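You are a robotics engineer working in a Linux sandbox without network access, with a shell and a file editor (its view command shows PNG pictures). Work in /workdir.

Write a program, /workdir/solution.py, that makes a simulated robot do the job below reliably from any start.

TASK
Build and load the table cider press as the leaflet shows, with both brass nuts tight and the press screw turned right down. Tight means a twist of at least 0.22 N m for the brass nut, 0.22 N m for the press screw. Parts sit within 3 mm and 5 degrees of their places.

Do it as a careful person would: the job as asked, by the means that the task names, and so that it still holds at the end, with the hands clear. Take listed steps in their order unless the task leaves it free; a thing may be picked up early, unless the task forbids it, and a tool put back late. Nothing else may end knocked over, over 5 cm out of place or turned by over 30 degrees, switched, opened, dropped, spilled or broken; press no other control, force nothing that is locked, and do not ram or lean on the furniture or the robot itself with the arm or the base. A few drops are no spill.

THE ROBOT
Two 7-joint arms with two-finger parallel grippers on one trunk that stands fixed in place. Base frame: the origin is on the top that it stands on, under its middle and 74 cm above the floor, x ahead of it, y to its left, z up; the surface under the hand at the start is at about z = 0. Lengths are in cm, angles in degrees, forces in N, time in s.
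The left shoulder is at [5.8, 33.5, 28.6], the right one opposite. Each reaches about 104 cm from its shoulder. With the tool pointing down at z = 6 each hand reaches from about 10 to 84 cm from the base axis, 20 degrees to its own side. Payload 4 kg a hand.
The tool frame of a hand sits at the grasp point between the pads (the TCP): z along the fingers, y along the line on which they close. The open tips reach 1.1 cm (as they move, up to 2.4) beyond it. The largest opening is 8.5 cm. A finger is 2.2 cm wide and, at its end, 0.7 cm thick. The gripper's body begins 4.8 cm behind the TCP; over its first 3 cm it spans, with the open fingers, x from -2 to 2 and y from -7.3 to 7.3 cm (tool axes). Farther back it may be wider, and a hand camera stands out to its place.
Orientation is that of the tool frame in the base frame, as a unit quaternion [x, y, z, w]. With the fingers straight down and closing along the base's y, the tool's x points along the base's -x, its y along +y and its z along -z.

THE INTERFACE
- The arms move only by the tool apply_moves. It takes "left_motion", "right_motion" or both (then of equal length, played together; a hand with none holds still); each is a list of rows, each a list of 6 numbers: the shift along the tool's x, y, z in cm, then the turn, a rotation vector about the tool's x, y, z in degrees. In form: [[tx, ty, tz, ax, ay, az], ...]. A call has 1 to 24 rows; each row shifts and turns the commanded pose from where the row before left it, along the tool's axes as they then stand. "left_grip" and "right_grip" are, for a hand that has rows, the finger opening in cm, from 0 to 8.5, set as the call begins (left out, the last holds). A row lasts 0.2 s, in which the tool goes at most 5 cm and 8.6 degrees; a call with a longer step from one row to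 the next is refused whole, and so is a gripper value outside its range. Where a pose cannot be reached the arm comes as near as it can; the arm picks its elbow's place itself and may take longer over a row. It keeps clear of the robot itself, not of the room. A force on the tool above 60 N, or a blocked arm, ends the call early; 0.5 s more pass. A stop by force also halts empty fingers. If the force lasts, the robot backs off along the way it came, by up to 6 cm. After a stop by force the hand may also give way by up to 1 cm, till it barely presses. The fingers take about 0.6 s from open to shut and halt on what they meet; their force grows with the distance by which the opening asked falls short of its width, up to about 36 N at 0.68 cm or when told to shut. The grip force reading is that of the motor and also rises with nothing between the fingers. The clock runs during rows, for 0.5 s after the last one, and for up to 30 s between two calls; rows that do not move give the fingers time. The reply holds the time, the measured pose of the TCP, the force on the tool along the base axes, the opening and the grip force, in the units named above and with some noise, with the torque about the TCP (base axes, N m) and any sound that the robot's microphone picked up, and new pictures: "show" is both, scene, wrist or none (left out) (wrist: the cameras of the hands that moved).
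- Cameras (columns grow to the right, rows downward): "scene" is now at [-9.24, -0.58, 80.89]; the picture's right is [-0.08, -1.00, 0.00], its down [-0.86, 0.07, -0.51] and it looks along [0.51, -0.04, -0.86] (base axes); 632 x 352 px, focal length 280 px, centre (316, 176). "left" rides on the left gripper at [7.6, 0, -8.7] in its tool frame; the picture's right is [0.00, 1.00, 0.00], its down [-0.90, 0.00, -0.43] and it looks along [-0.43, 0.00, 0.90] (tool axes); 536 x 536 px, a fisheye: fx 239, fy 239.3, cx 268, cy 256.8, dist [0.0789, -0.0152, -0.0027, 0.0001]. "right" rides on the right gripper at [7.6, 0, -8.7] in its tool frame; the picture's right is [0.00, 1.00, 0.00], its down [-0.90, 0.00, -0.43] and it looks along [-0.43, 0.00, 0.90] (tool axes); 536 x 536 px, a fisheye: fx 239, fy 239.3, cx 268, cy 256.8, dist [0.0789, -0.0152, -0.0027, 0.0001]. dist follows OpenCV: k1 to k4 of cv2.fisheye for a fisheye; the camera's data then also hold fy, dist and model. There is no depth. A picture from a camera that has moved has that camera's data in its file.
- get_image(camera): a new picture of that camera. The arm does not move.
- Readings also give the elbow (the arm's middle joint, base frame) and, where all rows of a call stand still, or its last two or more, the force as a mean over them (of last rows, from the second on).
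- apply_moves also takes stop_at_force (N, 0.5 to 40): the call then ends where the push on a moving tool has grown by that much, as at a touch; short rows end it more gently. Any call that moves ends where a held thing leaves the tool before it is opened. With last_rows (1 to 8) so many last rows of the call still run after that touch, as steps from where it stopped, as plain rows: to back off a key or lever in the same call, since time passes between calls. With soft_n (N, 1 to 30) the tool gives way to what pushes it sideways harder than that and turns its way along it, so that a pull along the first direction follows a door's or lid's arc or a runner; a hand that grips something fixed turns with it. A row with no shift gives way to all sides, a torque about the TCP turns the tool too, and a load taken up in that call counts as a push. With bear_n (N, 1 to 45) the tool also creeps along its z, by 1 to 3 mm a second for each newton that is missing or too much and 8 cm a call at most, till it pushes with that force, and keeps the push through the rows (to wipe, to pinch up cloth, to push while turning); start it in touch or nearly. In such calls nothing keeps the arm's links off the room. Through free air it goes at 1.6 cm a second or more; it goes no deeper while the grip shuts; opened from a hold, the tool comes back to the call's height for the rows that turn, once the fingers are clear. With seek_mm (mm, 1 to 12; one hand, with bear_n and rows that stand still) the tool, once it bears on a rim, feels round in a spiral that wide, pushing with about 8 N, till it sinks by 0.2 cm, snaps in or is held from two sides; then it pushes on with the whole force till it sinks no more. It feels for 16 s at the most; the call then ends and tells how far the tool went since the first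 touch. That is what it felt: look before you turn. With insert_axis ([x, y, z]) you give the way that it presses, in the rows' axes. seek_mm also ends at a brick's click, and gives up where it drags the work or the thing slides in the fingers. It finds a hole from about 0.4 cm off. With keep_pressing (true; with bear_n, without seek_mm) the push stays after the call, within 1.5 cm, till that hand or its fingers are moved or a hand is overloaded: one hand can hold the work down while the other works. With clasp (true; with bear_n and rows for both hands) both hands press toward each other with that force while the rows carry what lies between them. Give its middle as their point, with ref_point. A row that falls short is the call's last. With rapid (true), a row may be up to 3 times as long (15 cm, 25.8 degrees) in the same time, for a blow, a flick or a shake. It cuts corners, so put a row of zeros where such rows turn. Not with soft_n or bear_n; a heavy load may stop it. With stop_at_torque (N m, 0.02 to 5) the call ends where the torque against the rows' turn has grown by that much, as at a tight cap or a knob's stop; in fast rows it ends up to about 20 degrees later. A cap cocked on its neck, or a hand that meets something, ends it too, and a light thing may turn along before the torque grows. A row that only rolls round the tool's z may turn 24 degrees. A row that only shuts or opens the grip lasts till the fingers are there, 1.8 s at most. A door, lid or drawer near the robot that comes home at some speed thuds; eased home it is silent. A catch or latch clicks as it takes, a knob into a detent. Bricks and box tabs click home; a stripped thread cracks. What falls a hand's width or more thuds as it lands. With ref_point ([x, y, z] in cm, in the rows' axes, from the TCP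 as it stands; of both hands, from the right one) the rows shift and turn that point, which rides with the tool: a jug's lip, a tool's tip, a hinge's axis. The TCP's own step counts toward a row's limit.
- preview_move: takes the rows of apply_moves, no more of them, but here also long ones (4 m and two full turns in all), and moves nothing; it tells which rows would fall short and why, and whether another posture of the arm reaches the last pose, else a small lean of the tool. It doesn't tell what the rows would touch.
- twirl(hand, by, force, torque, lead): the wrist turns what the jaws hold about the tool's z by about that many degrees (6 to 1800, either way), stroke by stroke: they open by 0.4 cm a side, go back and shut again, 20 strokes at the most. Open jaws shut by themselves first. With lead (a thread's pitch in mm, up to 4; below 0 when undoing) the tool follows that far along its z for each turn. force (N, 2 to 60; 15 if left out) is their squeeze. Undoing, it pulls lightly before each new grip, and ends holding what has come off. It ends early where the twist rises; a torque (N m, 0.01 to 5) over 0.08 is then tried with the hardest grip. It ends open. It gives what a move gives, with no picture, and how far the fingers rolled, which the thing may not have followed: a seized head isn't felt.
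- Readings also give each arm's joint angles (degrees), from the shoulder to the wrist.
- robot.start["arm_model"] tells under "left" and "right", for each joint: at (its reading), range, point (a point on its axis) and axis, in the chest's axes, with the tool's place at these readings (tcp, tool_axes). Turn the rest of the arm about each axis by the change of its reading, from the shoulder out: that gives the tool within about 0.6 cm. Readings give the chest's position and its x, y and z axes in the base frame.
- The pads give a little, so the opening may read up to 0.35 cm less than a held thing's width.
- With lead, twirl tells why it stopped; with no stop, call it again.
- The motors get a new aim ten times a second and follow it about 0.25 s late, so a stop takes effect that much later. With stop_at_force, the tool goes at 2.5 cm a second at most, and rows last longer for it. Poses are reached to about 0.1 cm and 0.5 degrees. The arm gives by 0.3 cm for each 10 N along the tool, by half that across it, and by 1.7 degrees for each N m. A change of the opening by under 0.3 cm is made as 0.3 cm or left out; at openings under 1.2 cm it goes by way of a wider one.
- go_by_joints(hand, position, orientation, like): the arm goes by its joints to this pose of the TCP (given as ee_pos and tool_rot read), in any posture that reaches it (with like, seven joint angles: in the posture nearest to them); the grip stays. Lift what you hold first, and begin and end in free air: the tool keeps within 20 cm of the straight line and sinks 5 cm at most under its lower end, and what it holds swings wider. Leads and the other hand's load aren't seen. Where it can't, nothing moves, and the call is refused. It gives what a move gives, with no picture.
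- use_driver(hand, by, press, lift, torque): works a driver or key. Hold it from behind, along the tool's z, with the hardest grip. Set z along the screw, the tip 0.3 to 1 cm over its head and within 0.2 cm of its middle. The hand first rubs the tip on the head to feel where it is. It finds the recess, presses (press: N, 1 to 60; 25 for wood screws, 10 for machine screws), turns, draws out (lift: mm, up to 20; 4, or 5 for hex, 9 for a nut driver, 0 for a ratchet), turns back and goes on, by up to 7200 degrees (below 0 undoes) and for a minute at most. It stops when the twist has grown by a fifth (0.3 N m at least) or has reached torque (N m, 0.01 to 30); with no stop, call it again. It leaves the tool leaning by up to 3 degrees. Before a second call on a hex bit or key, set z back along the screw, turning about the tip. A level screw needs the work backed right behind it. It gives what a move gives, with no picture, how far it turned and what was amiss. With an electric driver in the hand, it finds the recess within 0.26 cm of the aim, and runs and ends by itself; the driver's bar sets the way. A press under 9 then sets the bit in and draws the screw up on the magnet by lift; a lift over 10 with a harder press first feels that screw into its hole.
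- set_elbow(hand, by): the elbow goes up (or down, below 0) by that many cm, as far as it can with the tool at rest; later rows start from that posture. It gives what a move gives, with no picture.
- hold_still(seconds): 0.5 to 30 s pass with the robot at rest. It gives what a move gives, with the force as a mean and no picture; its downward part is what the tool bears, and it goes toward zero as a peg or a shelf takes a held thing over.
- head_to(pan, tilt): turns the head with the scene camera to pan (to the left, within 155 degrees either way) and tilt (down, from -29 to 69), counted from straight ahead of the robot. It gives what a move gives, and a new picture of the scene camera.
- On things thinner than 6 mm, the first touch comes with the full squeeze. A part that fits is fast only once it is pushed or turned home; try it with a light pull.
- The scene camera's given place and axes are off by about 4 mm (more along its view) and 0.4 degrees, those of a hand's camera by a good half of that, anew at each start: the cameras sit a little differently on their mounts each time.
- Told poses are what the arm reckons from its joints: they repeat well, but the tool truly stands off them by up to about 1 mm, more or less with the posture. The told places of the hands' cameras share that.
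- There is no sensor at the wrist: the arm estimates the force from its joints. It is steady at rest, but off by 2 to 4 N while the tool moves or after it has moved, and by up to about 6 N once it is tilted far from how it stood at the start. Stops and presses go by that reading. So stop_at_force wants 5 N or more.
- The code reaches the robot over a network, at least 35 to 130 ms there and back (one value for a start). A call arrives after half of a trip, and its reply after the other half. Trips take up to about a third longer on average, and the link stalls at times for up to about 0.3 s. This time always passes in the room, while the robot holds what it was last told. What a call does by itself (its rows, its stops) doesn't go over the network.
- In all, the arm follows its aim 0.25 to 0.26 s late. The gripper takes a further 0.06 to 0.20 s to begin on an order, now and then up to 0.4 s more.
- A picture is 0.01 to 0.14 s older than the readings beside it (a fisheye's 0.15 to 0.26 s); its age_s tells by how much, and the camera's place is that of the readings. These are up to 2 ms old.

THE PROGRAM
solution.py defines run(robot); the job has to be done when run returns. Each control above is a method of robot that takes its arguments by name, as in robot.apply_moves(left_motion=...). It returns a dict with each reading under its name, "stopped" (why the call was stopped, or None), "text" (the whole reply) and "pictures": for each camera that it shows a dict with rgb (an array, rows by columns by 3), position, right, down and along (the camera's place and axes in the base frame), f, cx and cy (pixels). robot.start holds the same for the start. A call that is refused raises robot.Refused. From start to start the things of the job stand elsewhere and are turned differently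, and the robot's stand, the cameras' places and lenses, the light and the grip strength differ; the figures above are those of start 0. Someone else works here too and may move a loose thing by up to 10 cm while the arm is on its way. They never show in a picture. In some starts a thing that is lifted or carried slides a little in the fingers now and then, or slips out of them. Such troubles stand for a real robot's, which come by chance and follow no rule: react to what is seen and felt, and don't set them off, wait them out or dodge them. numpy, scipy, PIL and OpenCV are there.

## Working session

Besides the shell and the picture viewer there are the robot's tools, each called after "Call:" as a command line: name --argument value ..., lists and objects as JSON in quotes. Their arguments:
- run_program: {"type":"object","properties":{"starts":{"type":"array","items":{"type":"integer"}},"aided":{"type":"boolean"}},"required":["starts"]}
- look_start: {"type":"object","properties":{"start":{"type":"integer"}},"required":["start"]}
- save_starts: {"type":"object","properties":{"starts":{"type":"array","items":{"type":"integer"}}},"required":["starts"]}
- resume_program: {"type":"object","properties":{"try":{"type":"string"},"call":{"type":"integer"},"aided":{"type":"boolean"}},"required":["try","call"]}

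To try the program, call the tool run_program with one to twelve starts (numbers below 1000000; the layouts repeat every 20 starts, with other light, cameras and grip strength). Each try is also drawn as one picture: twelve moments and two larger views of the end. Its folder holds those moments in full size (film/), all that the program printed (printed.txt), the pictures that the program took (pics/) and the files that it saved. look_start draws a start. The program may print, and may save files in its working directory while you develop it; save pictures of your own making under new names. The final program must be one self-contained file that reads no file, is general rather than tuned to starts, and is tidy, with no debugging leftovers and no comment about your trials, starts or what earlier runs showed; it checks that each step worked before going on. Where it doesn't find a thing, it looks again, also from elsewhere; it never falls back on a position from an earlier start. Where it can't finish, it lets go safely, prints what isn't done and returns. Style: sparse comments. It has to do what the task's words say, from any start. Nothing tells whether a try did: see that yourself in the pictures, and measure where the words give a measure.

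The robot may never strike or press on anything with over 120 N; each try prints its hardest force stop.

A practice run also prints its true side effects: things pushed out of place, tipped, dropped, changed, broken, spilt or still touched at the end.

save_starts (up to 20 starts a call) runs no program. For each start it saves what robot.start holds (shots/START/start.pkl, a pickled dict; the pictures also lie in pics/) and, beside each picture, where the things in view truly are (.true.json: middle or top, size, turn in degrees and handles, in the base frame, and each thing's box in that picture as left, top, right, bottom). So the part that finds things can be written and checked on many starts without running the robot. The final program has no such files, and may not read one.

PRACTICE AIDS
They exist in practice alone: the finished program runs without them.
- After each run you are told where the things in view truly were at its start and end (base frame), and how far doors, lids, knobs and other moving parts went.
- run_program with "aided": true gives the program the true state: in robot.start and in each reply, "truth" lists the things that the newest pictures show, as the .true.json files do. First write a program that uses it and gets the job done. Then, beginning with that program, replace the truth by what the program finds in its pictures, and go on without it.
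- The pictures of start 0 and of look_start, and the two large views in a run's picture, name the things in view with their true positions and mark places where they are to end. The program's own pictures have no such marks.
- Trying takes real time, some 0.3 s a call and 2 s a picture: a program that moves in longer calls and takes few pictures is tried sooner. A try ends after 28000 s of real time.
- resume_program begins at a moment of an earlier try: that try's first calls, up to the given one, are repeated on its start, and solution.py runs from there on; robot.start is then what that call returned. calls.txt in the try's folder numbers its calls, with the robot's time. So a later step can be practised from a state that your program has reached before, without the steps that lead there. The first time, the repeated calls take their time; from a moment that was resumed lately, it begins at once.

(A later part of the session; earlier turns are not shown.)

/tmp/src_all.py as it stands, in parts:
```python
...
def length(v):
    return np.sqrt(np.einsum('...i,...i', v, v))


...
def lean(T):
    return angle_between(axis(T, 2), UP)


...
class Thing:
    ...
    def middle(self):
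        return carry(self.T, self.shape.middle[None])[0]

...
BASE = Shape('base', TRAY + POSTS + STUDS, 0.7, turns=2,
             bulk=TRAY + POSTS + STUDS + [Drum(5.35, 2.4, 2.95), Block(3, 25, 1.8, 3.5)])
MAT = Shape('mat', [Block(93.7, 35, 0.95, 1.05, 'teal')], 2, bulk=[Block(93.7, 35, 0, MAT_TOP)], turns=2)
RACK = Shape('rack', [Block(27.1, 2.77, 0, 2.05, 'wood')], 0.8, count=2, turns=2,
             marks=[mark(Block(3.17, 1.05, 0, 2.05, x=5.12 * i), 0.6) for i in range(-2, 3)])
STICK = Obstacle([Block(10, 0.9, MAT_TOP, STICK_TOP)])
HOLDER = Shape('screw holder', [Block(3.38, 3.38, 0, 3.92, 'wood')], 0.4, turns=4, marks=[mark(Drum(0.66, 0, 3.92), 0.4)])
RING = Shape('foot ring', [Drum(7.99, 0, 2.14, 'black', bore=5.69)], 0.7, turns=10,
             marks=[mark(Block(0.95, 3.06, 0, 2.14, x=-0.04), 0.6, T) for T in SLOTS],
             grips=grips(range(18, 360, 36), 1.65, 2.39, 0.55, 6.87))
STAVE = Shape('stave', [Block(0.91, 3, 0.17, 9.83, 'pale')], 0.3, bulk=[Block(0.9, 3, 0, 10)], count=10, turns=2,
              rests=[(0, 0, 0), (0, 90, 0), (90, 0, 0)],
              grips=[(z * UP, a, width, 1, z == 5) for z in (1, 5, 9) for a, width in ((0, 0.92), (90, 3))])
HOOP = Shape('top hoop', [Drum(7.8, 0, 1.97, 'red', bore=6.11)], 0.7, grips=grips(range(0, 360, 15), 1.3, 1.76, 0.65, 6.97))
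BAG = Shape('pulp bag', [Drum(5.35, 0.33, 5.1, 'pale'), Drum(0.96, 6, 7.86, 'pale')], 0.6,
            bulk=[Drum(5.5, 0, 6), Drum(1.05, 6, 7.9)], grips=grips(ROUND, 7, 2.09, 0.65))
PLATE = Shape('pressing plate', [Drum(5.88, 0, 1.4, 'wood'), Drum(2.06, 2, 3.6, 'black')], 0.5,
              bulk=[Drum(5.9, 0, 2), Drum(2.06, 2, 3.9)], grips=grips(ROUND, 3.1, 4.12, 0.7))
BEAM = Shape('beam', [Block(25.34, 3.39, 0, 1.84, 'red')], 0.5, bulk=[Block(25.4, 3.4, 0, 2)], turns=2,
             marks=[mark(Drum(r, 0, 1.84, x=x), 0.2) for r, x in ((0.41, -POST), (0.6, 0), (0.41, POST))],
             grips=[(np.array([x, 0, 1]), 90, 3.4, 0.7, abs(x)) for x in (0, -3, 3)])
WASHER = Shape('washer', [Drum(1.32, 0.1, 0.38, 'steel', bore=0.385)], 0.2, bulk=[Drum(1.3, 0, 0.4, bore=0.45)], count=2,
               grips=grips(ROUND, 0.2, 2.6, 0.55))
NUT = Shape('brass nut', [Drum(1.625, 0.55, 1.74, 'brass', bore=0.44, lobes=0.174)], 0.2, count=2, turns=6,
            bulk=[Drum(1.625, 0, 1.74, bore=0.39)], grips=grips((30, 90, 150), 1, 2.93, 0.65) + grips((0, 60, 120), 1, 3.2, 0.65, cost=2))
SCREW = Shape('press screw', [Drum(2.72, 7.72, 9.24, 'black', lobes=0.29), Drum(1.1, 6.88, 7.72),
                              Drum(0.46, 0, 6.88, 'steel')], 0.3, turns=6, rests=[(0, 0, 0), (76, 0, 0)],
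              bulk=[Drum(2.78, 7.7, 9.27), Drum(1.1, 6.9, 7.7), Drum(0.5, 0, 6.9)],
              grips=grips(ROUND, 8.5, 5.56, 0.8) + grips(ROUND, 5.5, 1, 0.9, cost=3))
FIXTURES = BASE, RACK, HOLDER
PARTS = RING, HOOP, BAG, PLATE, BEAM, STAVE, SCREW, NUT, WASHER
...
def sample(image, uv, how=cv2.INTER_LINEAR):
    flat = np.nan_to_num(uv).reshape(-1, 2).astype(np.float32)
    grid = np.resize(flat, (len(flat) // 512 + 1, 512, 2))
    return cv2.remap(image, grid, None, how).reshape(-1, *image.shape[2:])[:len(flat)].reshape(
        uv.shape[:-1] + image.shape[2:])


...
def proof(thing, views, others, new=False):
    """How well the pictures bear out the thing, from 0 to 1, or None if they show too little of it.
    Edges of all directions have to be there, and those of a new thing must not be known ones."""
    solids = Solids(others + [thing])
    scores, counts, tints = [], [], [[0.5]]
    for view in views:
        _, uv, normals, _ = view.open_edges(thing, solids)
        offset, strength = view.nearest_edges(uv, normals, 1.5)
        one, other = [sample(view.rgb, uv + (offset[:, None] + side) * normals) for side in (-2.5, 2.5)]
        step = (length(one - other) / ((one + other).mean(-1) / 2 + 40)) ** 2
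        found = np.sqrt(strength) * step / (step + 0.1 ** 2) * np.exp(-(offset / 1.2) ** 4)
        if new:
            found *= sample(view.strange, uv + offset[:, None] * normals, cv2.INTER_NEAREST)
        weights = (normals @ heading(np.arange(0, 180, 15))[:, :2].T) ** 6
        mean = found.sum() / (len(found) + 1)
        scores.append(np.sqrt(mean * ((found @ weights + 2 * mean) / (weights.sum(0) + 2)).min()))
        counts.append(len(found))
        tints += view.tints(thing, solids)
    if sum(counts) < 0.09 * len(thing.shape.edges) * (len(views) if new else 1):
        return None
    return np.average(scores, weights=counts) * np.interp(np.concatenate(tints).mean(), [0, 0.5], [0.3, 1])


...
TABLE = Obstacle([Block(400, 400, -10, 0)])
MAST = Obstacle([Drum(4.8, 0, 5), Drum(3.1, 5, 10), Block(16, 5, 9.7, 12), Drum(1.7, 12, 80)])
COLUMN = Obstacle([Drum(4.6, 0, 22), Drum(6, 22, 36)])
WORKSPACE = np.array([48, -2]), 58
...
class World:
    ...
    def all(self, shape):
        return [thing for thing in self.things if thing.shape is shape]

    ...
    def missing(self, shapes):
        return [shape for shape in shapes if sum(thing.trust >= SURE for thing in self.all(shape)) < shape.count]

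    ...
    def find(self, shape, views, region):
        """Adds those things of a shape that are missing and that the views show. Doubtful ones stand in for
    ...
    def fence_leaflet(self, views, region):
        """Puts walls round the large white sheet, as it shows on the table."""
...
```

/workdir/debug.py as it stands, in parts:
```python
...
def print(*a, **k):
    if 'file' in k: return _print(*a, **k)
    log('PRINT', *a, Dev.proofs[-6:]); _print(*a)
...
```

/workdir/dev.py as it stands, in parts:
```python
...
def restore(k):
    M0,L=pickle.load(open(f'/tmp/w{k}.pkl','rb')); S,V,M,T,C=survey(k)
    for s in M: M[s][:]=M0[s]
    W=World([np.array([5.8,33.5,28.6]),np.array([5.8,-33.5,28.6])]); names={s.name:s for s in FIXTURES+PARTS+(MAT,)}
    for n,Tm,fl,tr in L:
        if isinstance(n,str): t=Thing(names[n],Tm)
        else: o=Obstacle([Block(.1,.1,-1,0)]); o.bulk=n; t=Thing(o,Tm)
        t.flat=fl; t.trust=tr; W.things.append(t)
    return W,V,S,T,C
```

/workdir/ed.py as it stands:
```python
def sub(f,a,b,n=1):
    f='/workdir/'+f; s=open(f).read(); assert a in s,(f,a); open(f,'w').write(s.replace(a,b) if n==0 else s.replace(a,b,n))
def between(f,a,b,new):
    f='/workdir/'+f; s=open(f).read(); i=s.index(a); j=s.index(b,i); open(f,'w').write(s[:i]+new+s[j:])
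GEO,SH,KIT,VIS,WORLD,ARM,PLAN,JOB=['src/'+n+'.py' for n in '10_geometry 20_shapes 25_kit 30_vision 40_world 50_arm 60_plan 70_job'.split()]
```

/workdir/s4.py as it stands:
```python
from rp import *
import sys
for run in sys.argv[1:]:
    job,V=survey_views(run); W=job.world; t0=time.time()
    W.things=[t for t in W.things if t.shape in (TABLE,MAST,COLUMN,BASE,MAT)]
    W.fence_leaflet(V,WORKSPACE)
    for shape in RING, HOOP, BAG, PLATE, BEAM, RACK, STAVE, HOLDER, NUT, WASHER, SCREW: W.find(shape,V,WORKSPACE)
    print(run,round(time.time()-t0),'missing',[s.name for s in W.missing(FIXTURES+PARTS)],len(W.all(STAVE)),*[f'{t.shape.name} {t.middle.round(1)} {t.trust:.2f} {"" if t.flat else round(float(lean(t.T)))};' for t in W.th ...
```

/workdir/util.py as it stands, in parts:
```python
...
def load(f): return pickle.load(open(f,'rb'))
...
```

View /workdir/v/a.png

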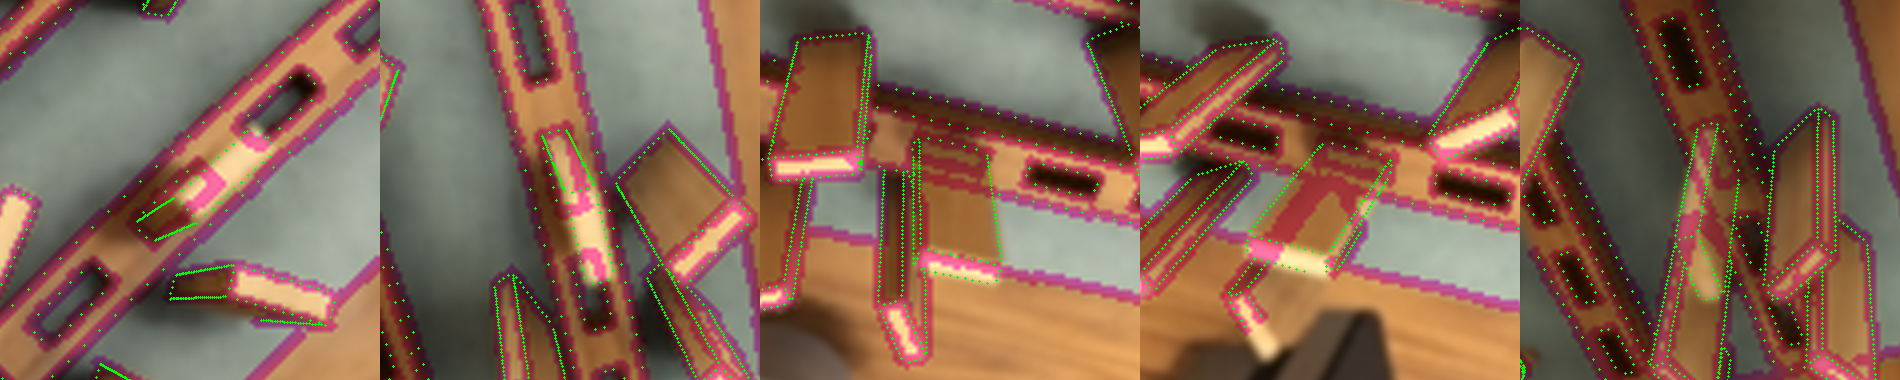

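```bash
cd /workdir; export OMP_NUM_THREADS=1; python3 - <<'E'
from ed import *
sub(VIS,"            found *= sample(view.strange, uv + offset[:, None] * normals, cv2.INTER_NEAREST)","            found *= 0.4 + 0.6 * sample(view.strange, uv + offset[:, None] * normals, cv2.INTER_NEAREST)")
sub(VIS,"and those of a new thing must not be known ones.","and for a new thing known edges count for less.")
E
cat > s6.py <<'E'
from dev import *
import sys
for k in map(int,sys.argv[1:]):
    W,V,S,T,C=restore(k); t0=time.time()
    W.things=[t for t in W.things if t.shape in (TABLE,MAST,COLUMN,BASE,MAT)]
    W.fence_leaflet(V,WORKSPACE)
    for shape in RING, HOOP, BAG, PLATE, BEAM, RACK, STAVE, HOLDER, NUT, WASHER, SCREW: W.find(shape,V,WORKSPACE)
    bad=[t['name']+str(t['centre']) for t in T if min(length(x.middle-t['centre']) for x in W.things)>.5]
    print(k,round(time.time()-t0),'missing',[s.name for s in W.missing(FIXTURES+PARTS)],len(W.all(STAVE)),'BAD' if bad else '',bad,*[f'{t.shape.name} {t.middle.round(1)} {t.trust:.2f} {"" if t.flat else round(float(lean(t.T)))};' for t in W.things if isinstance(t.shape,Shape) and (t.trust<.5 or t.shape is SCREW or (not t.flat and t.shape not in (HOOP,PLATE)))],flush=True)
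    pickle.dump((pickle.load(open(f'/tmp/w{k}.pkl','rb'))[0],[(t.shape.name if isinstance(t.shape,Shape) else t.shape.bulk,t.T,t.flat,t.trust) for t in W.things if t.shape not in (TABLE,MAST,COLUMN,STICK)]),open(f'/tmp/w{k}.pkl','wb'))
E
(python3 s4.py 015_start{36,37,38,39,41,44,45,47} > /tmp/a.txt 2>&1; python3 s6.py 32 33 34 35 > /tmp/b.txt 2>&1) & python3 s6.py $(seq 20 31); wait; cat /tmp/b.txt; sed 's/rack \[[^;]*;//g' /tmp/a.txt
```

```text
Traceback (most recent call last):
  File "/workdir/s6.py", line 8, in <module>
    bad=[t['name']+str(t['centre']) for t in T if min(length(x.middle-t['centre']) for x in W.things)>.5]
                                                  ~~~^^^^^^^^^^^^^^^^^^^^^^^^^^^^^^^^^^^^^^^^^^^^^^^^
  File "/workdir/s6.py", line 8, in <genexpr>
    bad=[t['name']+str(t['centre']) for t in T if min(length(x.middle-t['centre']) for x in W.things)>.5]
                                                             ^^^^^^^^
  File "/tmp/src_all.py", line 271, in middle
    return carry(self.T, self.shape.middle[None])[0]
                         ^^^^^^^^^^^^^^^^^
AttributeError: 'Obstacle' object has no attribute 'middle'
015_start36 11 missing ['screw holder'] 10  
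015_start37 11 missing ['screw holder'] 10 top hoop [ 86.6 -28.    1.9] 0.76 7;   press screw [39.3 16.   5.8] 0.50 ;
015_start38 24 missing [] 10   press screw [36.9 15.2  3.8] 0.55 90;
015_start39 28 missing [] 10   washer [27.9 36.4  2.2] 0.47 ; press screw [35.9 21.1  4. ] 0.57 90;
015_start41 20 missing ['screw holder', 'press screw'] 10   stave [21.7 23.8  6.2] 0.49 ; washer [27.9 36.4  2.2] 0.48 ; press screw [46.3 23.   5.8] 0.44 ;
015_start44 26 missing [] 10 pressing plate [ 71.2 -47.6   2.9] 0.60 10;   brass nut [37.5 31.1  0.9] 0.47 18; press screw [42.3 18.4  2.9] 0.55 74;
015_start45 32 missing [] 10 beam [52.5  7.2  2.4] 0.76 1;   press screw [36.1 12.8  2.9] 0.59 73;
015_start47 19 missing ['screw holder'] 10 top hoop [ 86.1 -27.3   2. ] 0.75 7; pressing plate [ 73.3 -45.7   3. ] 0.66 10;  Traceback (most recent call last):
  File "/workdir/s6.py", line 8, in <module>
    bad=[t['name']+str(t['centre']) for t in T if min(length(x.middle-t['centre']) for x in W.things)>.5]
                                                  ~~~^^^^^^^^^^^^^^^^^^^^^^^^^^^^^^^^^^^^^^^^^^^^^^^^
  File "/workdir/s6.py", line 8, in <genexpr>
    bad=[t['name']+str(t['centre']) for t in T if min(length(x.middle-t['centre']) for x in W.things)>.5]
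                                                             ^^^^^^^^
  File "/tmp/src_all.py", line 271, in middle
    return carry(self.T, self.shape.middle[None])[0]
                         ^^^^^^^^^^^^^^^^^
AttributeError: 'Obstacle' object has no attribute 'middle'
```

```bash
cd /workdir; ls; wc -l src/*; cat build.sh; cat s6.py
```

```text
__pycache__
ba.py
build.sh
c1.py
c10.py
c11.py
c12.py
c13.py
c14.py
c15.py
c2.py
c3.py
c4.py
c5.py
c6.py
c7.py
c8.py
c9.py
cal0.pkl
caml.pkl
cams.pkl
d.pkl
data.py
debug.py
dev.py
ed.py
inst.pkl
lib0.py
lib1.py
m1.py
m2.py
m3.py
m4.py
meas.py
mock.py
mont.py
mos.py
old
pics
rp.py
runs
s1.py
s2.py
s3.py
s4.py
s5.py
s6.py
shots
show.py
solution.py
src
start0
t1.py
t2.py
t3.py
t4.py
t5.py
util.py
v
x1.py
x2.py
x3.py
x4.py
x5.py
x6.py
x7.py
x8.py
x9.py
xl.py
xt.py
  133 src/10_geometry.py
  205 src/20_shapes.py
   69 src/25_kit.py
  277 src/30_vision.py
  203 src/40_world.py
  175 src/50_arm.py
  220 src/60_plan.py
  374 src/70_job.py
 1656 total
#!/bin/sh
# ./build.sh            final program
# ./build.sh dev [state.pkl] [extra.py]
cd /workdir && cat src/*.py > solution.py
if [ "$1" = dev ]; then echo "RESUME = '$2'" >> solution.py; cat debug.py $3 >> solution.py; fi
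python3 -m py_compile solution.py
from dev import *
import sys
for k in map(int,sys.argv[1:]):
    W,V,S,T,C=restore(k); t0=time.time()
    W.things=[t for t in W.things if t.shape in (TABLE,MAST,COLUMN,BASE,MAT)]
    W.fence_leaflet(V,WORKSPACE)
    for shape in RING, HOOP, BAG, PLATE, BEAM, RACK, STAVE, HOLDER, NUT, WASHER, SCREW: W.find(shape,V,WORKSPACE)
    bad=[t['name']+str(t['centre']) for t in T if min(length(x.middle-t['centre']) for x in W.things)>.5]
    print(k,round(time.time()-t0),'missing',[s.name for s in W.missing(FIXTURES+PARTS)],len(W.all(STAVE)),'BAD' if bad else '',bad,*[f'{t.shape.name} {t.middle.round(1)} {t.trust:.2f} {"" if t.flat else round(float(lean(t.T)))};' for t in W.things if isinstance(t.shape,Shape) and (t.trust<.5 or t.shape is SCREW or (not t.flat and t.shape not in (HOOP,PLATE)))],flush=True)
    pickle.dump((pickle.load(open(f'/tmp/w{k}.pkl','rb'))[0],[(t.shape.name if isinstance(t.shape,Shape) else t.shape.bulk,t.T,t.flat,t.trust) for t in W.things if t.shape not in (TABLE,MAST,COLUMN,STICK)]),open(f'/tmp/w{k}.pkl','wb'))
```

```bash
cd /workdir; cat src/10_geometry.py src/20_shapes.py src/25_kit.py
```

```text
"""Builds and loads the table cider press. Lengths are in cm, angles in degrees, poses are 4x4 matrices."""
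import collections
import functools
import itertools
import operator

import cv2
import numpy as np
from scipy.spatial.transform import Rotation

UP = np.array([0.0, 0.0, 1.0])
FLAT = 1 - UP
first = operator.itemgetter(0)


class Trouble(Exception):
    """A step did not work out. What stands round the place, if one is given, may have changed."""

    def __init__(self, what, place=None):
        super().__init__(what)
        self.place = place


# ---------------------------------------------------------------- geometry

def length(v):
    return np.sqrt(np.einsum('...i,...i', v, v))


def unit(v):
    v = np.asarray(v, float)
    return v / (length(v)[..., None] + 1e-12)


def wrap(angle, period=360):
    return (angle + period / 2) % period - period / 2


def heading(angle):
    a = np.radians(angle)
    return np.stack([np.cos(a), np.sin(a), 0 * a], -1)


def bearing(v):
    return np.degrees(np.arctan2(v[..., 1], v[..., 0]))


def pose(shift=(0, 0, 0), turn=(0, 0, 0)):
    shift, turn = np.broadcast_arrays(np.asarray(shift, float), np.asarray(turn, float))
    T = np.zeros(shift.shape[:-1] + (4, 4))
    T[..., :3, :3] = Rotation.from_rotvec(np.radians(turn).reshape(-1, 3)).as_matrix().reshape(T[..., :3, :3].shape)
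    T[..., :3, 3] = shift
    T[..., 3, 3] = 1
    return T


def spin(angle):
    return pose(turn=np.multiply.outer(angle, UP))


def pitch(angle):
    return pose(turn=np.multiply.outer(angle, [0, 1, 0]))


def level(place, yaw=0):
    return pose(place) @ spin(yaw)


def down(place, yaw):
    """The tool pointing down, with its camera on the side that yaw gives."""
    return level(place, yaw) @ pose(turn=(180, 0, 0))


def inverse(T):
    return np.linalg.inv(T)


def at(T):
    return T[..., :3, 3]


def axis(T, i):
    return T[..., :3, i]


def turn_of(T):
    R = T[..., :3, :3]
    return np.degrees(Rotation.from_matrix(R.reshape(-1, 3, 3)).as_rotvec()).reshape(R.shape[:-1])


def carry(T, points):
    return points @ np.swapaxes(T[..., :3, :3], -1, -2) + T[..., None, :3, 3]


def moved(T, by):
    T = np.array(np.broadcast_to(T, np.broadcast_shapes(T.shape[:-2], np.shape(by)[:-1]) + (4, 4)))
    T[..., :3, 3] += by
    return T


def raised(T, by):
    return moved(T, np.multiply.outer(by, UP))


def angle_between(a, b):
    return np.degrees(np.arctan2(length(np.cross(a, b)), (a * b).sum(-1)))


def swing(a, b):
    """The shortest turn from direction a to direction b."""
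    return unit(np.cross(a, b)) * angle_between(a, b)[..., None]


def turned(T, turn):
    """T turned about its own origin, by a turn given in the outer frame."""
    out = pose(turn=turn) @ T
    out[..., :3, 3] = at(T)
    return out


def lean(T):
    return angle_between(axis(T, 2), UP)


def between(a, b):
    turn = turn_of(b @ inverse(a))
    share = np.linspace(0, 1, int(max(length(at(b) - at(a)), length(turn) / 2)) + 2)[:, None]
    return moved(turned(a, share * turn), share * (at(b) - at(a)))


def mesh(*ranges):
    return np.array(list(itertools.product(*ranges)), float)


# ---------------------------------------------------------------- shapes

class Block:
    """An upright solid. It shows edges where it has a colour."""

    def __init__(self, long, wide, low, high, colour=None, x=0):
        self.half = np.array([long, wide, high - low]) / 2
        self.middle = np.array([x, 0, (low + high) / 2])
        self.low, self.high, self.colour = low, high, colour
        self.radius, self.bore, self.lobes = 1e3, 0, 0

    def outline(self, gap):
        sides = []
        for i, out in enumerate(heading(np.arange(4) * 90)):
            n = max(2, round(2 * self.half[1 - i % 2] / gap))
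            along = np.outer(np.linspace(-1, 1, n + 2)[1:-1], np.cross(UP, out))
            sides.append(((out + along) * self.half, np.tile(out, (n, 1))))
        return [np.vstack(part) for part in zip(*sides)]

    def edges(self, gap):
        """Rows of a point, the edge's direction and the normals of the two faces that meet there."""
        rim, out = self.outline(gap)
        rows = [stack(rim + way * self.half[2], np.cross(UP, out), out, way) for way in (UP, -UP)]
        return np.vstack(rows + self.uprights(gap)) + stack(self.middle, 0, 0, 0)

    def uprights(self, gap):
        return [stack([x * self.half[0], y * self.half[1], 0] + self.rungs(gap), UP, [x, 0, 0], [0, y, 0])
                for x in (-1, 1) for y in (-1, 1)]

    def rungs(self, gap):
        return np.outer(np.linspace(-1, 1, int(2 * self.half[2] / gap) + 2)[1:-1], UP * self.half[2])

    def patches(self, gap):
        """Rows of a point on a face and the face's normal."""
        rim, out = self.outline(2 * gap)
        inset = 0.45 * (self.half[:2].min() - self.bore)
        rows = [stack(rim - inset * out + way * self.half[2], way) for way in (UP, -UP)]
        rows += [stack(rim + rung, out) for rung in self.rungs(min(2.5, 1.9 * self.half[2]))]
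        return np.vstack(rows) + stack(self.middle, 0)


class Drum(Block):
    def __init__(self, radius, low, high, colour=None, bore=0, lobes=0, x=0):
        super().__init__(2 * radius, 2 * radius, low, high, colour, x)
        self.radius, self.bore, self.lobes = radius, bore, lobes

    def outline(self, gap):
        n = 6 * max(2, round(self.radius / gap))
        angle = (np.arange(n) + 0.5) * 360 / n
        rim = [heading(a) * (self.radius - self.lobes * np.sin(np.radians(3 * a)) ** 2)[:, None]
               for a in (angle, angle + 0.1)]
        return rim[0], unit(np.cross(rim[1] - rim[0], UP))

    def uprights(self, gap):
        return [mark(Drum(self.bore, 0, self.half[2]), gap)] if self.bore else []


def stack(*columns):
    return np.stack(np.broadcast_arrays(*[np.zeros(3) + c for c in columns]), -2)


def mark(hole, gap, T=np.eye(4)):
    """The edge of a hole in a top face."""
    rim, out = hole.outline(gap)
    return stack(carry(T, rim + [hole.middle[0], 0, hole.high]), np.cross(UP, out) @ T[:3, :3].T, UP, UP)


def table_of(solids):
    return np.array([[*s.middle, *s.half, s.radius, s.bore, s.lobes] for s in solids])


def skin(solids):
    return np.vstack([s.outline(0.8)[0] + s.middle + z * UP for s in solids
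                      for z in np.linspace(-s.half[2], s.half[2], int(2 * s.half[2]) + 2)])


class Obstacle:
    """Solids as they are seen and, where that differs, the bulk that they take up."""

    def __init__(self, solids, bulk=None):
        self.seen, self.bulk = table_of(solids), table_of(bulk or solids)


class Shape(Obstacle):
    """A kind of thing that can be found in pictures. It looks alike in so many turns about z (0: in all).
    A grip is a point, the bearing on which the jaws close, the width, how far the tips reach past it and a cost."""

    def __init__(self, name, solids, gap, bulk=None, count=1, turns=0, marks=(), rests=((0, 0, 0),), grips=()):
        super().__init__(solids, bulk)
        self.name, self.gap, self.count, self.turns, self.grips = name, gap, count, turns, grips
        self.rests = pose(turn=rests)
        shown = [s for s in solids if s.colour]
        self.edges = np.vstack([s.edges(gap) for s in shown] + list(marks))
        patches = [s.patches(gap) for s in shown]
        self.patches = np.vstack(patches)
        self.colours = np.repeat([s.colour for s in shown], [len(p) for p in patches])
        self.flanks = np.array([[*(s.middle + rung), s.radius, side] for s in shown if s.radius < 1e3 and not s.lobes
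                                for rung in s.rungs(gap) for side in (-1, 1)]).reshape(-1, 5)
        self.hull = skin(bulk or solids)
        self.middle = (self.hull.min(0) + self.hull.max(0)) / 2
        self.size = length(self.hull - self.middle).max()

    def seen_from(self, eye):
        """Edge points, their directions and whether they face an eye given in the shape's own frame."""
        point, direction, one, other = np.moveaxis(self.edges, 1, 0)
        ray = unit(eye[..., None, :] - point)
        facing = np.maximum((ray * one).sum(-1), (ray * other).sum(-1)) > 0.05
        middle, radius, side = self.flanks[:, :3], self.flanks[:, 3], self.flanks[:, 4]
        ray = eye[..., None, :] - middle
        away = length(ray[..., :2])
        touch = np.degrees(np.arccos(np.minimum(radius / (away + 1e-9), 1)))
        flank = middle + radius[:, None] * heading(bearing(ray) + side * touch)
        points = np.concatenate([np.broadcast_to(point, facing.shape + (3,)), flank], -2)
        directions = np.vstack([direction, np.tile(UP, (len(middle), 1))])
        return points, directions, np.concatenate([facing, away > radius + 0.25 * abs(ray[..., 2])], -1)


class Thing:
    """A shape at a pose. It moves along with what it is on: another thing or a hand."""

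    def __init__(self, shape, T, flat=False, trust=1, on=None):
        self.shape, self.local, self.flat, self.trust, self.on = shape, T, flat, trust, on

    @property
    def T(self):
        return self.on.T @ self.local if self.on else self.local

    @T.setter
    def T(self, T):
        self.local = inverse(self.on.T) @ T if self.on else T

    def attach(self, on):
        self.on, self.T = on, self.T

    @property
    def middle(self):
        return carry(self.T, self.shape.middle[None])[0]

    @property
    def hull(self):
        return carry(self.T, self.shape.hull)


class Solids:
    """The solids of several things, for distances and lines of sight."""

    def __init__(self, things, bulk=False):
        tables = [thing.shape.bulk if bulk else thing.shape.seen for thing in things]
        table = np.vstack(tables)
        inward = np.repeat(inverse(np.array([thing.T for thing in things])), [len(t) for t in tables], 0)
        self.inward, self.half = moved(inward, -table[:, :3]), table[:, None, 3:6]
        self.radius, self.bore, self.lobes = table[:, 6:].T[..., None]

    def distance(self, points, beyond=12):
        flat = points.reshape(-1, 3)
        middle = (flat.min(0) + flat.max(0)) / 2
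        outside = (abs(carry(self.inward, middle[None])) - self.half).clip(0)
        near = length(outside)[:, 0] < length(flat - middle).max() + beyond
        q = carry(self.inward[near], flat)
        d = abs(q) - self.half[near]
        out = length(q[..., :2])
        drum = self.radius[near, 0] < 1e3
        d[drum, :, 0] = np.maximum(out - self.radius[near], np.where(self.bore[near], self.bore[near] - out, -9))[drum]
        d[drum, :, 1] = -9
        return (length(d.clip(0)) + d.max(-1).clip(max=0)).min(0, initial=beyond).reshape(points.shape[:-1])

    def gaps(self, poses, spheres):
        return self.distance(carry(poses, spheres[:, :3])) - spheres[:, 3]

    def hides(self, points, eye):
        start = carry(self.inward, points)
        way = carry(self.inward, eye[None]) - start + 1e-9
        ends = [(sign * (self.half - 0.02) - start) / way for sign in (-1, 1)]
        a, b, c = [(u[..., :2] * v[..., :2]).sum(-1) for u, v in ((way, way), (start, way), (start, start))]
        outer, inner = [np.sqrt((b * b - a * (c - r * r)).clip(0)) / a
                        for r in (self.radius - self.lobes - 0.02, self.bore + 0.02)]
        enter = np.maximum(np.minimum(*ends).max(-1), -b / a - outer).clip(0)
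        leave = np.minimum(np.maximum(*ends).min(-1), -b / a + outer).clip(max=1)
        hollow = (np.minimum(leave, -b / a + inner) - np.maximum(enter, -b / a - inner)).clip(0)
        return (leave - enter - hollow > 0.002).any(0)


def finger_tip(opening):
    return np.sqrt(5.714 ** 2 - (opening / 2 - 0.492) ** 2) - 3.234


def finger_outlines(opening):
    """Corners of the convex pieces of the gripper that its own camera sees, in the tool frame."""
    y, z = opening / 2, finger_tip(opening)
    pieces = ([(1.15, y, z), (1.15, y + 0.75, z), (1.15, y, z - 3.9), (0.9, y + 1.4, z - 1.7), (0.9, y + 2, z - 3.9)],
              [(2, y + 0.2, z - 3.9), (2, y + 1.6, z - 3.6), (1.4, y + 3.3, z - 4.5), (2, 9, -4.5), (2, 0.5, -7)],
              [(4, 0, -6.5), (2, 0, -6), (2, 9, -6), (4, 9, -9), (4, 0, -9)])
    return [np.vstack([np.multiply(piece, [x, side, 1]) for x in (-1, 1)]) for piece in pieces for side in (-1, 1)]


def hand_spheres(opening, width):
    """Centres and radii of spheres that fill the hand in its tool frame, with the tips as they are on a width."""
    y, z = opening / 2, finger_tip(width)
    half = [(x, y + 0.37, z - back, 0.37) for x in (-0.78, 0, 0.78) for back in (0.37, 1, 1.6)]
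    half += [(x, y + out, z - back, r) for x in (-0.5, 0.5) for out, back, r in ((0.65, 2.5, 0.7), (1.7, 5.3, 2))]
    half += [(0, y + 1.2, z - 3.7, 1.25), (0, y / 2 + 2.6, -4.6, 2.2), (0, 4.1 + 0.28 * y, -6.7, 2.5),
             (0, 1.8, -6.7, 2.5), (5.5, 2, -15.2, 3.7)]
    middle = [(0, 0, z - 5.4, 1.6), (5, 0, -9.5, 2.9), (8.3, 0, -10, 3.2), (0, 0, -11, 4.8)]
    return np.vstack([half, np.multiply(half, [1, -1, 1, 1]), middle, [(0, 0, -back, 5.2) for back in (16, 21, 26, 31)]])


# ---------------------------------------------------------------- the kit

def grips(bearings, height, width, bite, radius=0, cost=0):
    return [(radius * heading(a) + height * UP, a, width, bite, cost) for a in np.array(bearings, float)]


MAT_TOP, STICK_TOP, POST = 1.2, 2.0, 11.0
SLOTS = spin(np.arange(10) * 36) @ pose((6.65, 0, 0))
ROUND = np.arange(0, 180, 15)

POSTS = [Drum(0.77, 1.8, 15.6, 'steel', x=x) for x in (-POST, POST)]
STUDS = [Drum(0.36, 15.6, 20.1, 'steel', x=x) for x in (-POST, POST)]
TRAY = [Drum(9.23, 1.8, 3.92, 'red', bore=8.78), Drum(8.78, 1.8, 2.4), Block(25.6, 17, 0, 1.7, 'wood')]
BASE = Shape('base', TRAY + POSTS + STUDS, 0.7, turns=2,
             bulk=TRAY + POSTS + STUDS + [Drum(5.35, 2.4, 2.95), Block(3, 25, 1.8, 3.5)])
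MAT = Shape('mat', [Block(93.7, 35, 0.95, 1.05, 'teal')], 2, bulk=[Block(93.7, 35, 0, MAT_TOP)], turns=2)
RACK = Shape('rack', [Block(27.1, 2.77, 0, 2.05, 'wood')], 0.8, count=2, turns=2,
             marks=[mark(Block(3.17, 1.05, 0, 2.05, x=5.12 * i), 0.6) for i in range(-2, 3)])
STICK = Obstacle([Block(10, 0.9, MAT_TOP, STICK_TOP)])
HOLDER = Shape('screw holder', [Block(3.38, 3.38, 0, 3.92, 'wood')], 0.4, turns=4, marks=[mark(Drum(0.66, 0, 3.92), 0.4)])

RING = Shape('foot ring', [Drum(7.99, 0, 2.14, 'black', bore=5.69)], 0.7, turns=10,
             marks=[mark(Block(0.95, 3.06, 0, 2.14, x=-0.04), 0.6, T) for T in SLOTS],
             grips=grips(range(18, 360, 36), 1.65, 2.39, 0.55, 6.87))
STAVE = Shape('stave', [Block(0.91, 3, 0.17, 9.83, 'pale')], 0.3, bulk=[Block(0.9, 3, 0, 10)], count=10, turns=2,
              rests=[(0, 0, 0), (0, 90, 0), (90, 0, 0)],
              grips=[(z * UP, a, width, 1, z == 5) for z in (1, 5, 9) for a, width in ((0, 0.92), (90, 3))])
HOOP = Shape('top hoop', [Drum(7.8, 0, 1.97, 'red', bore=6.11)], 0.7, grips=grips(range(0, 360, 15), 1.3, 1.76, 0.65, 6.97))
BAG = Shape('pulp bag', [Drum(5.35, 0.33, 5.1, 'pale'), Drum(0.96, 6, 7.86, 'pale')], 0.6,
            bulk=[Drum(5.5, 0, 6), Drum(1.05, 6, 7.9)], grips=grips(ROUND, 7, 2.09, 0.65))
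PLATE = Shape('pressing plate', [Drum(5.88, 0, 1.4, 'wood'), Drum(2.06, 2, 3.6, 'black')], 0.5,
              bulk=[Drum(5.9, 0, 2), Drum(2.06, 2, 3.9)], grips=grips(ROUND, 3.1, 4.12, 0.7))
BEAM = Shape('beam', [Block(25.34, 3.39, 0, 1.84, 'red')], 0.5, bulk=[Block(25.4, 3.4, 0, 2)], turns=2,
             marks=[mark(Drum(r, 0, 1.84, x=x), 0.2) for r, x in ((0.41, -POST), (0.6, 0), (0.41, POST))],
             grips=[(np.array([x, 0, 1]), 90, 3.4, 0.7, abs(x)) for x in (0, -3, 3)])
WASHER = Shape('washer', [Drum(1.32, 0.1, 0.38, 'steel', bore=0.385)], 0.2, bulk=[Drum(1.3, 0, 0.4, bore=0.45)], count=2,
               grips=grips(ROUND, 0.2, 2.6, 0.55))
NUT = Shape('brass nut', [Drum(1.625, 0.55, 1.74, 'brass', bore=0.44, lobes=0.174)], 0.2, count=2, turns=6,
            bulk=[Drum(1.625, 0, 1.74, bore=0.39)], grips=grips((30, 90, 150), 1, 2.93, 0.65) + grips((0, 60, 120), 1, 3.2, 0.65, cost=2))
SCREW = Shape('press screw', [Drum(2.72, 7.72, 9.24, 'black', lobes=0.29), Drum(1.1, 6.88, 7.72),
                              Drum(0.46, 0, 6.88, 'steel')], 0.3, turns=6, rests=[(0, 0, 0), (76, 0, 0)],
              bulk=[Drum(2.78, 7.7, 9.27), Drum(1.1, 6.9, 7.7), Drum(0.5, 0, 6.9)],
              grips=grips(ROUND, 8.5, 5.56, 0.8) + grips(ROUND, 5.5, 1, 0.9, cost=3))

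FIXTURES = BASE, RACK, HOLDER
PARTS = RING, HOOP, BAG, PLATE, BEAM, STAVE, SCREW, NUT, WASHER

# A step names the part, what takes it and where, how far above that it enters and from how high it may be let go.
Step = collections.namedtuple('Step', 'shape on places turns entry drop')
STEPS = [Step(RING, BASE, [pose(2.4 * UP)], 10, 1.5, 0.8),
         Step(STAVE, RING, SLOTS, 2, 2.2, 0.6),
         Step(HOOP, RING, [pose(8.4 * UP)], 24, 1.6, 0.2),
         Step(BAG, BASE, [pose(2.95 * UP)], 24, 9.85, 0.2),
         Step(PLATE, HOOP, [pose(-1.85 * UP)], 24, 3.85, 0.2),
         Step(BEAM, BASE, [pose(15.6 * UP)], 2, 4.5, 0.2),
         Step(WASHER, BASE, pose([(-POST, 0, 17.6), (POST, 0, 17.6)]), 24, 2.5, 1.1),
         Step(NUT, BASE, pose([(-POST, 0, 18.7), (POST, 0, 18.7)]), 24, 1.4, 0.2),
         Step(SCREW, BEAM, [pose(-1.8 * UP)], 24, 3.8, 1.1)]

# The pitch (mm) of a thread, and the height over the base at which its part is home.
THREADS = {NUT: (1.25, 18), SCREW: (1.7, 12.8)}
TORQUE = 0.4


def alike(shape, turns):
    poses = list(spin(np.arange(turns) * 360 / turns))
    return poses + [T @ pose(10 * UP, (180, 0, 0)) for T in poses if shape is STAVE]
```

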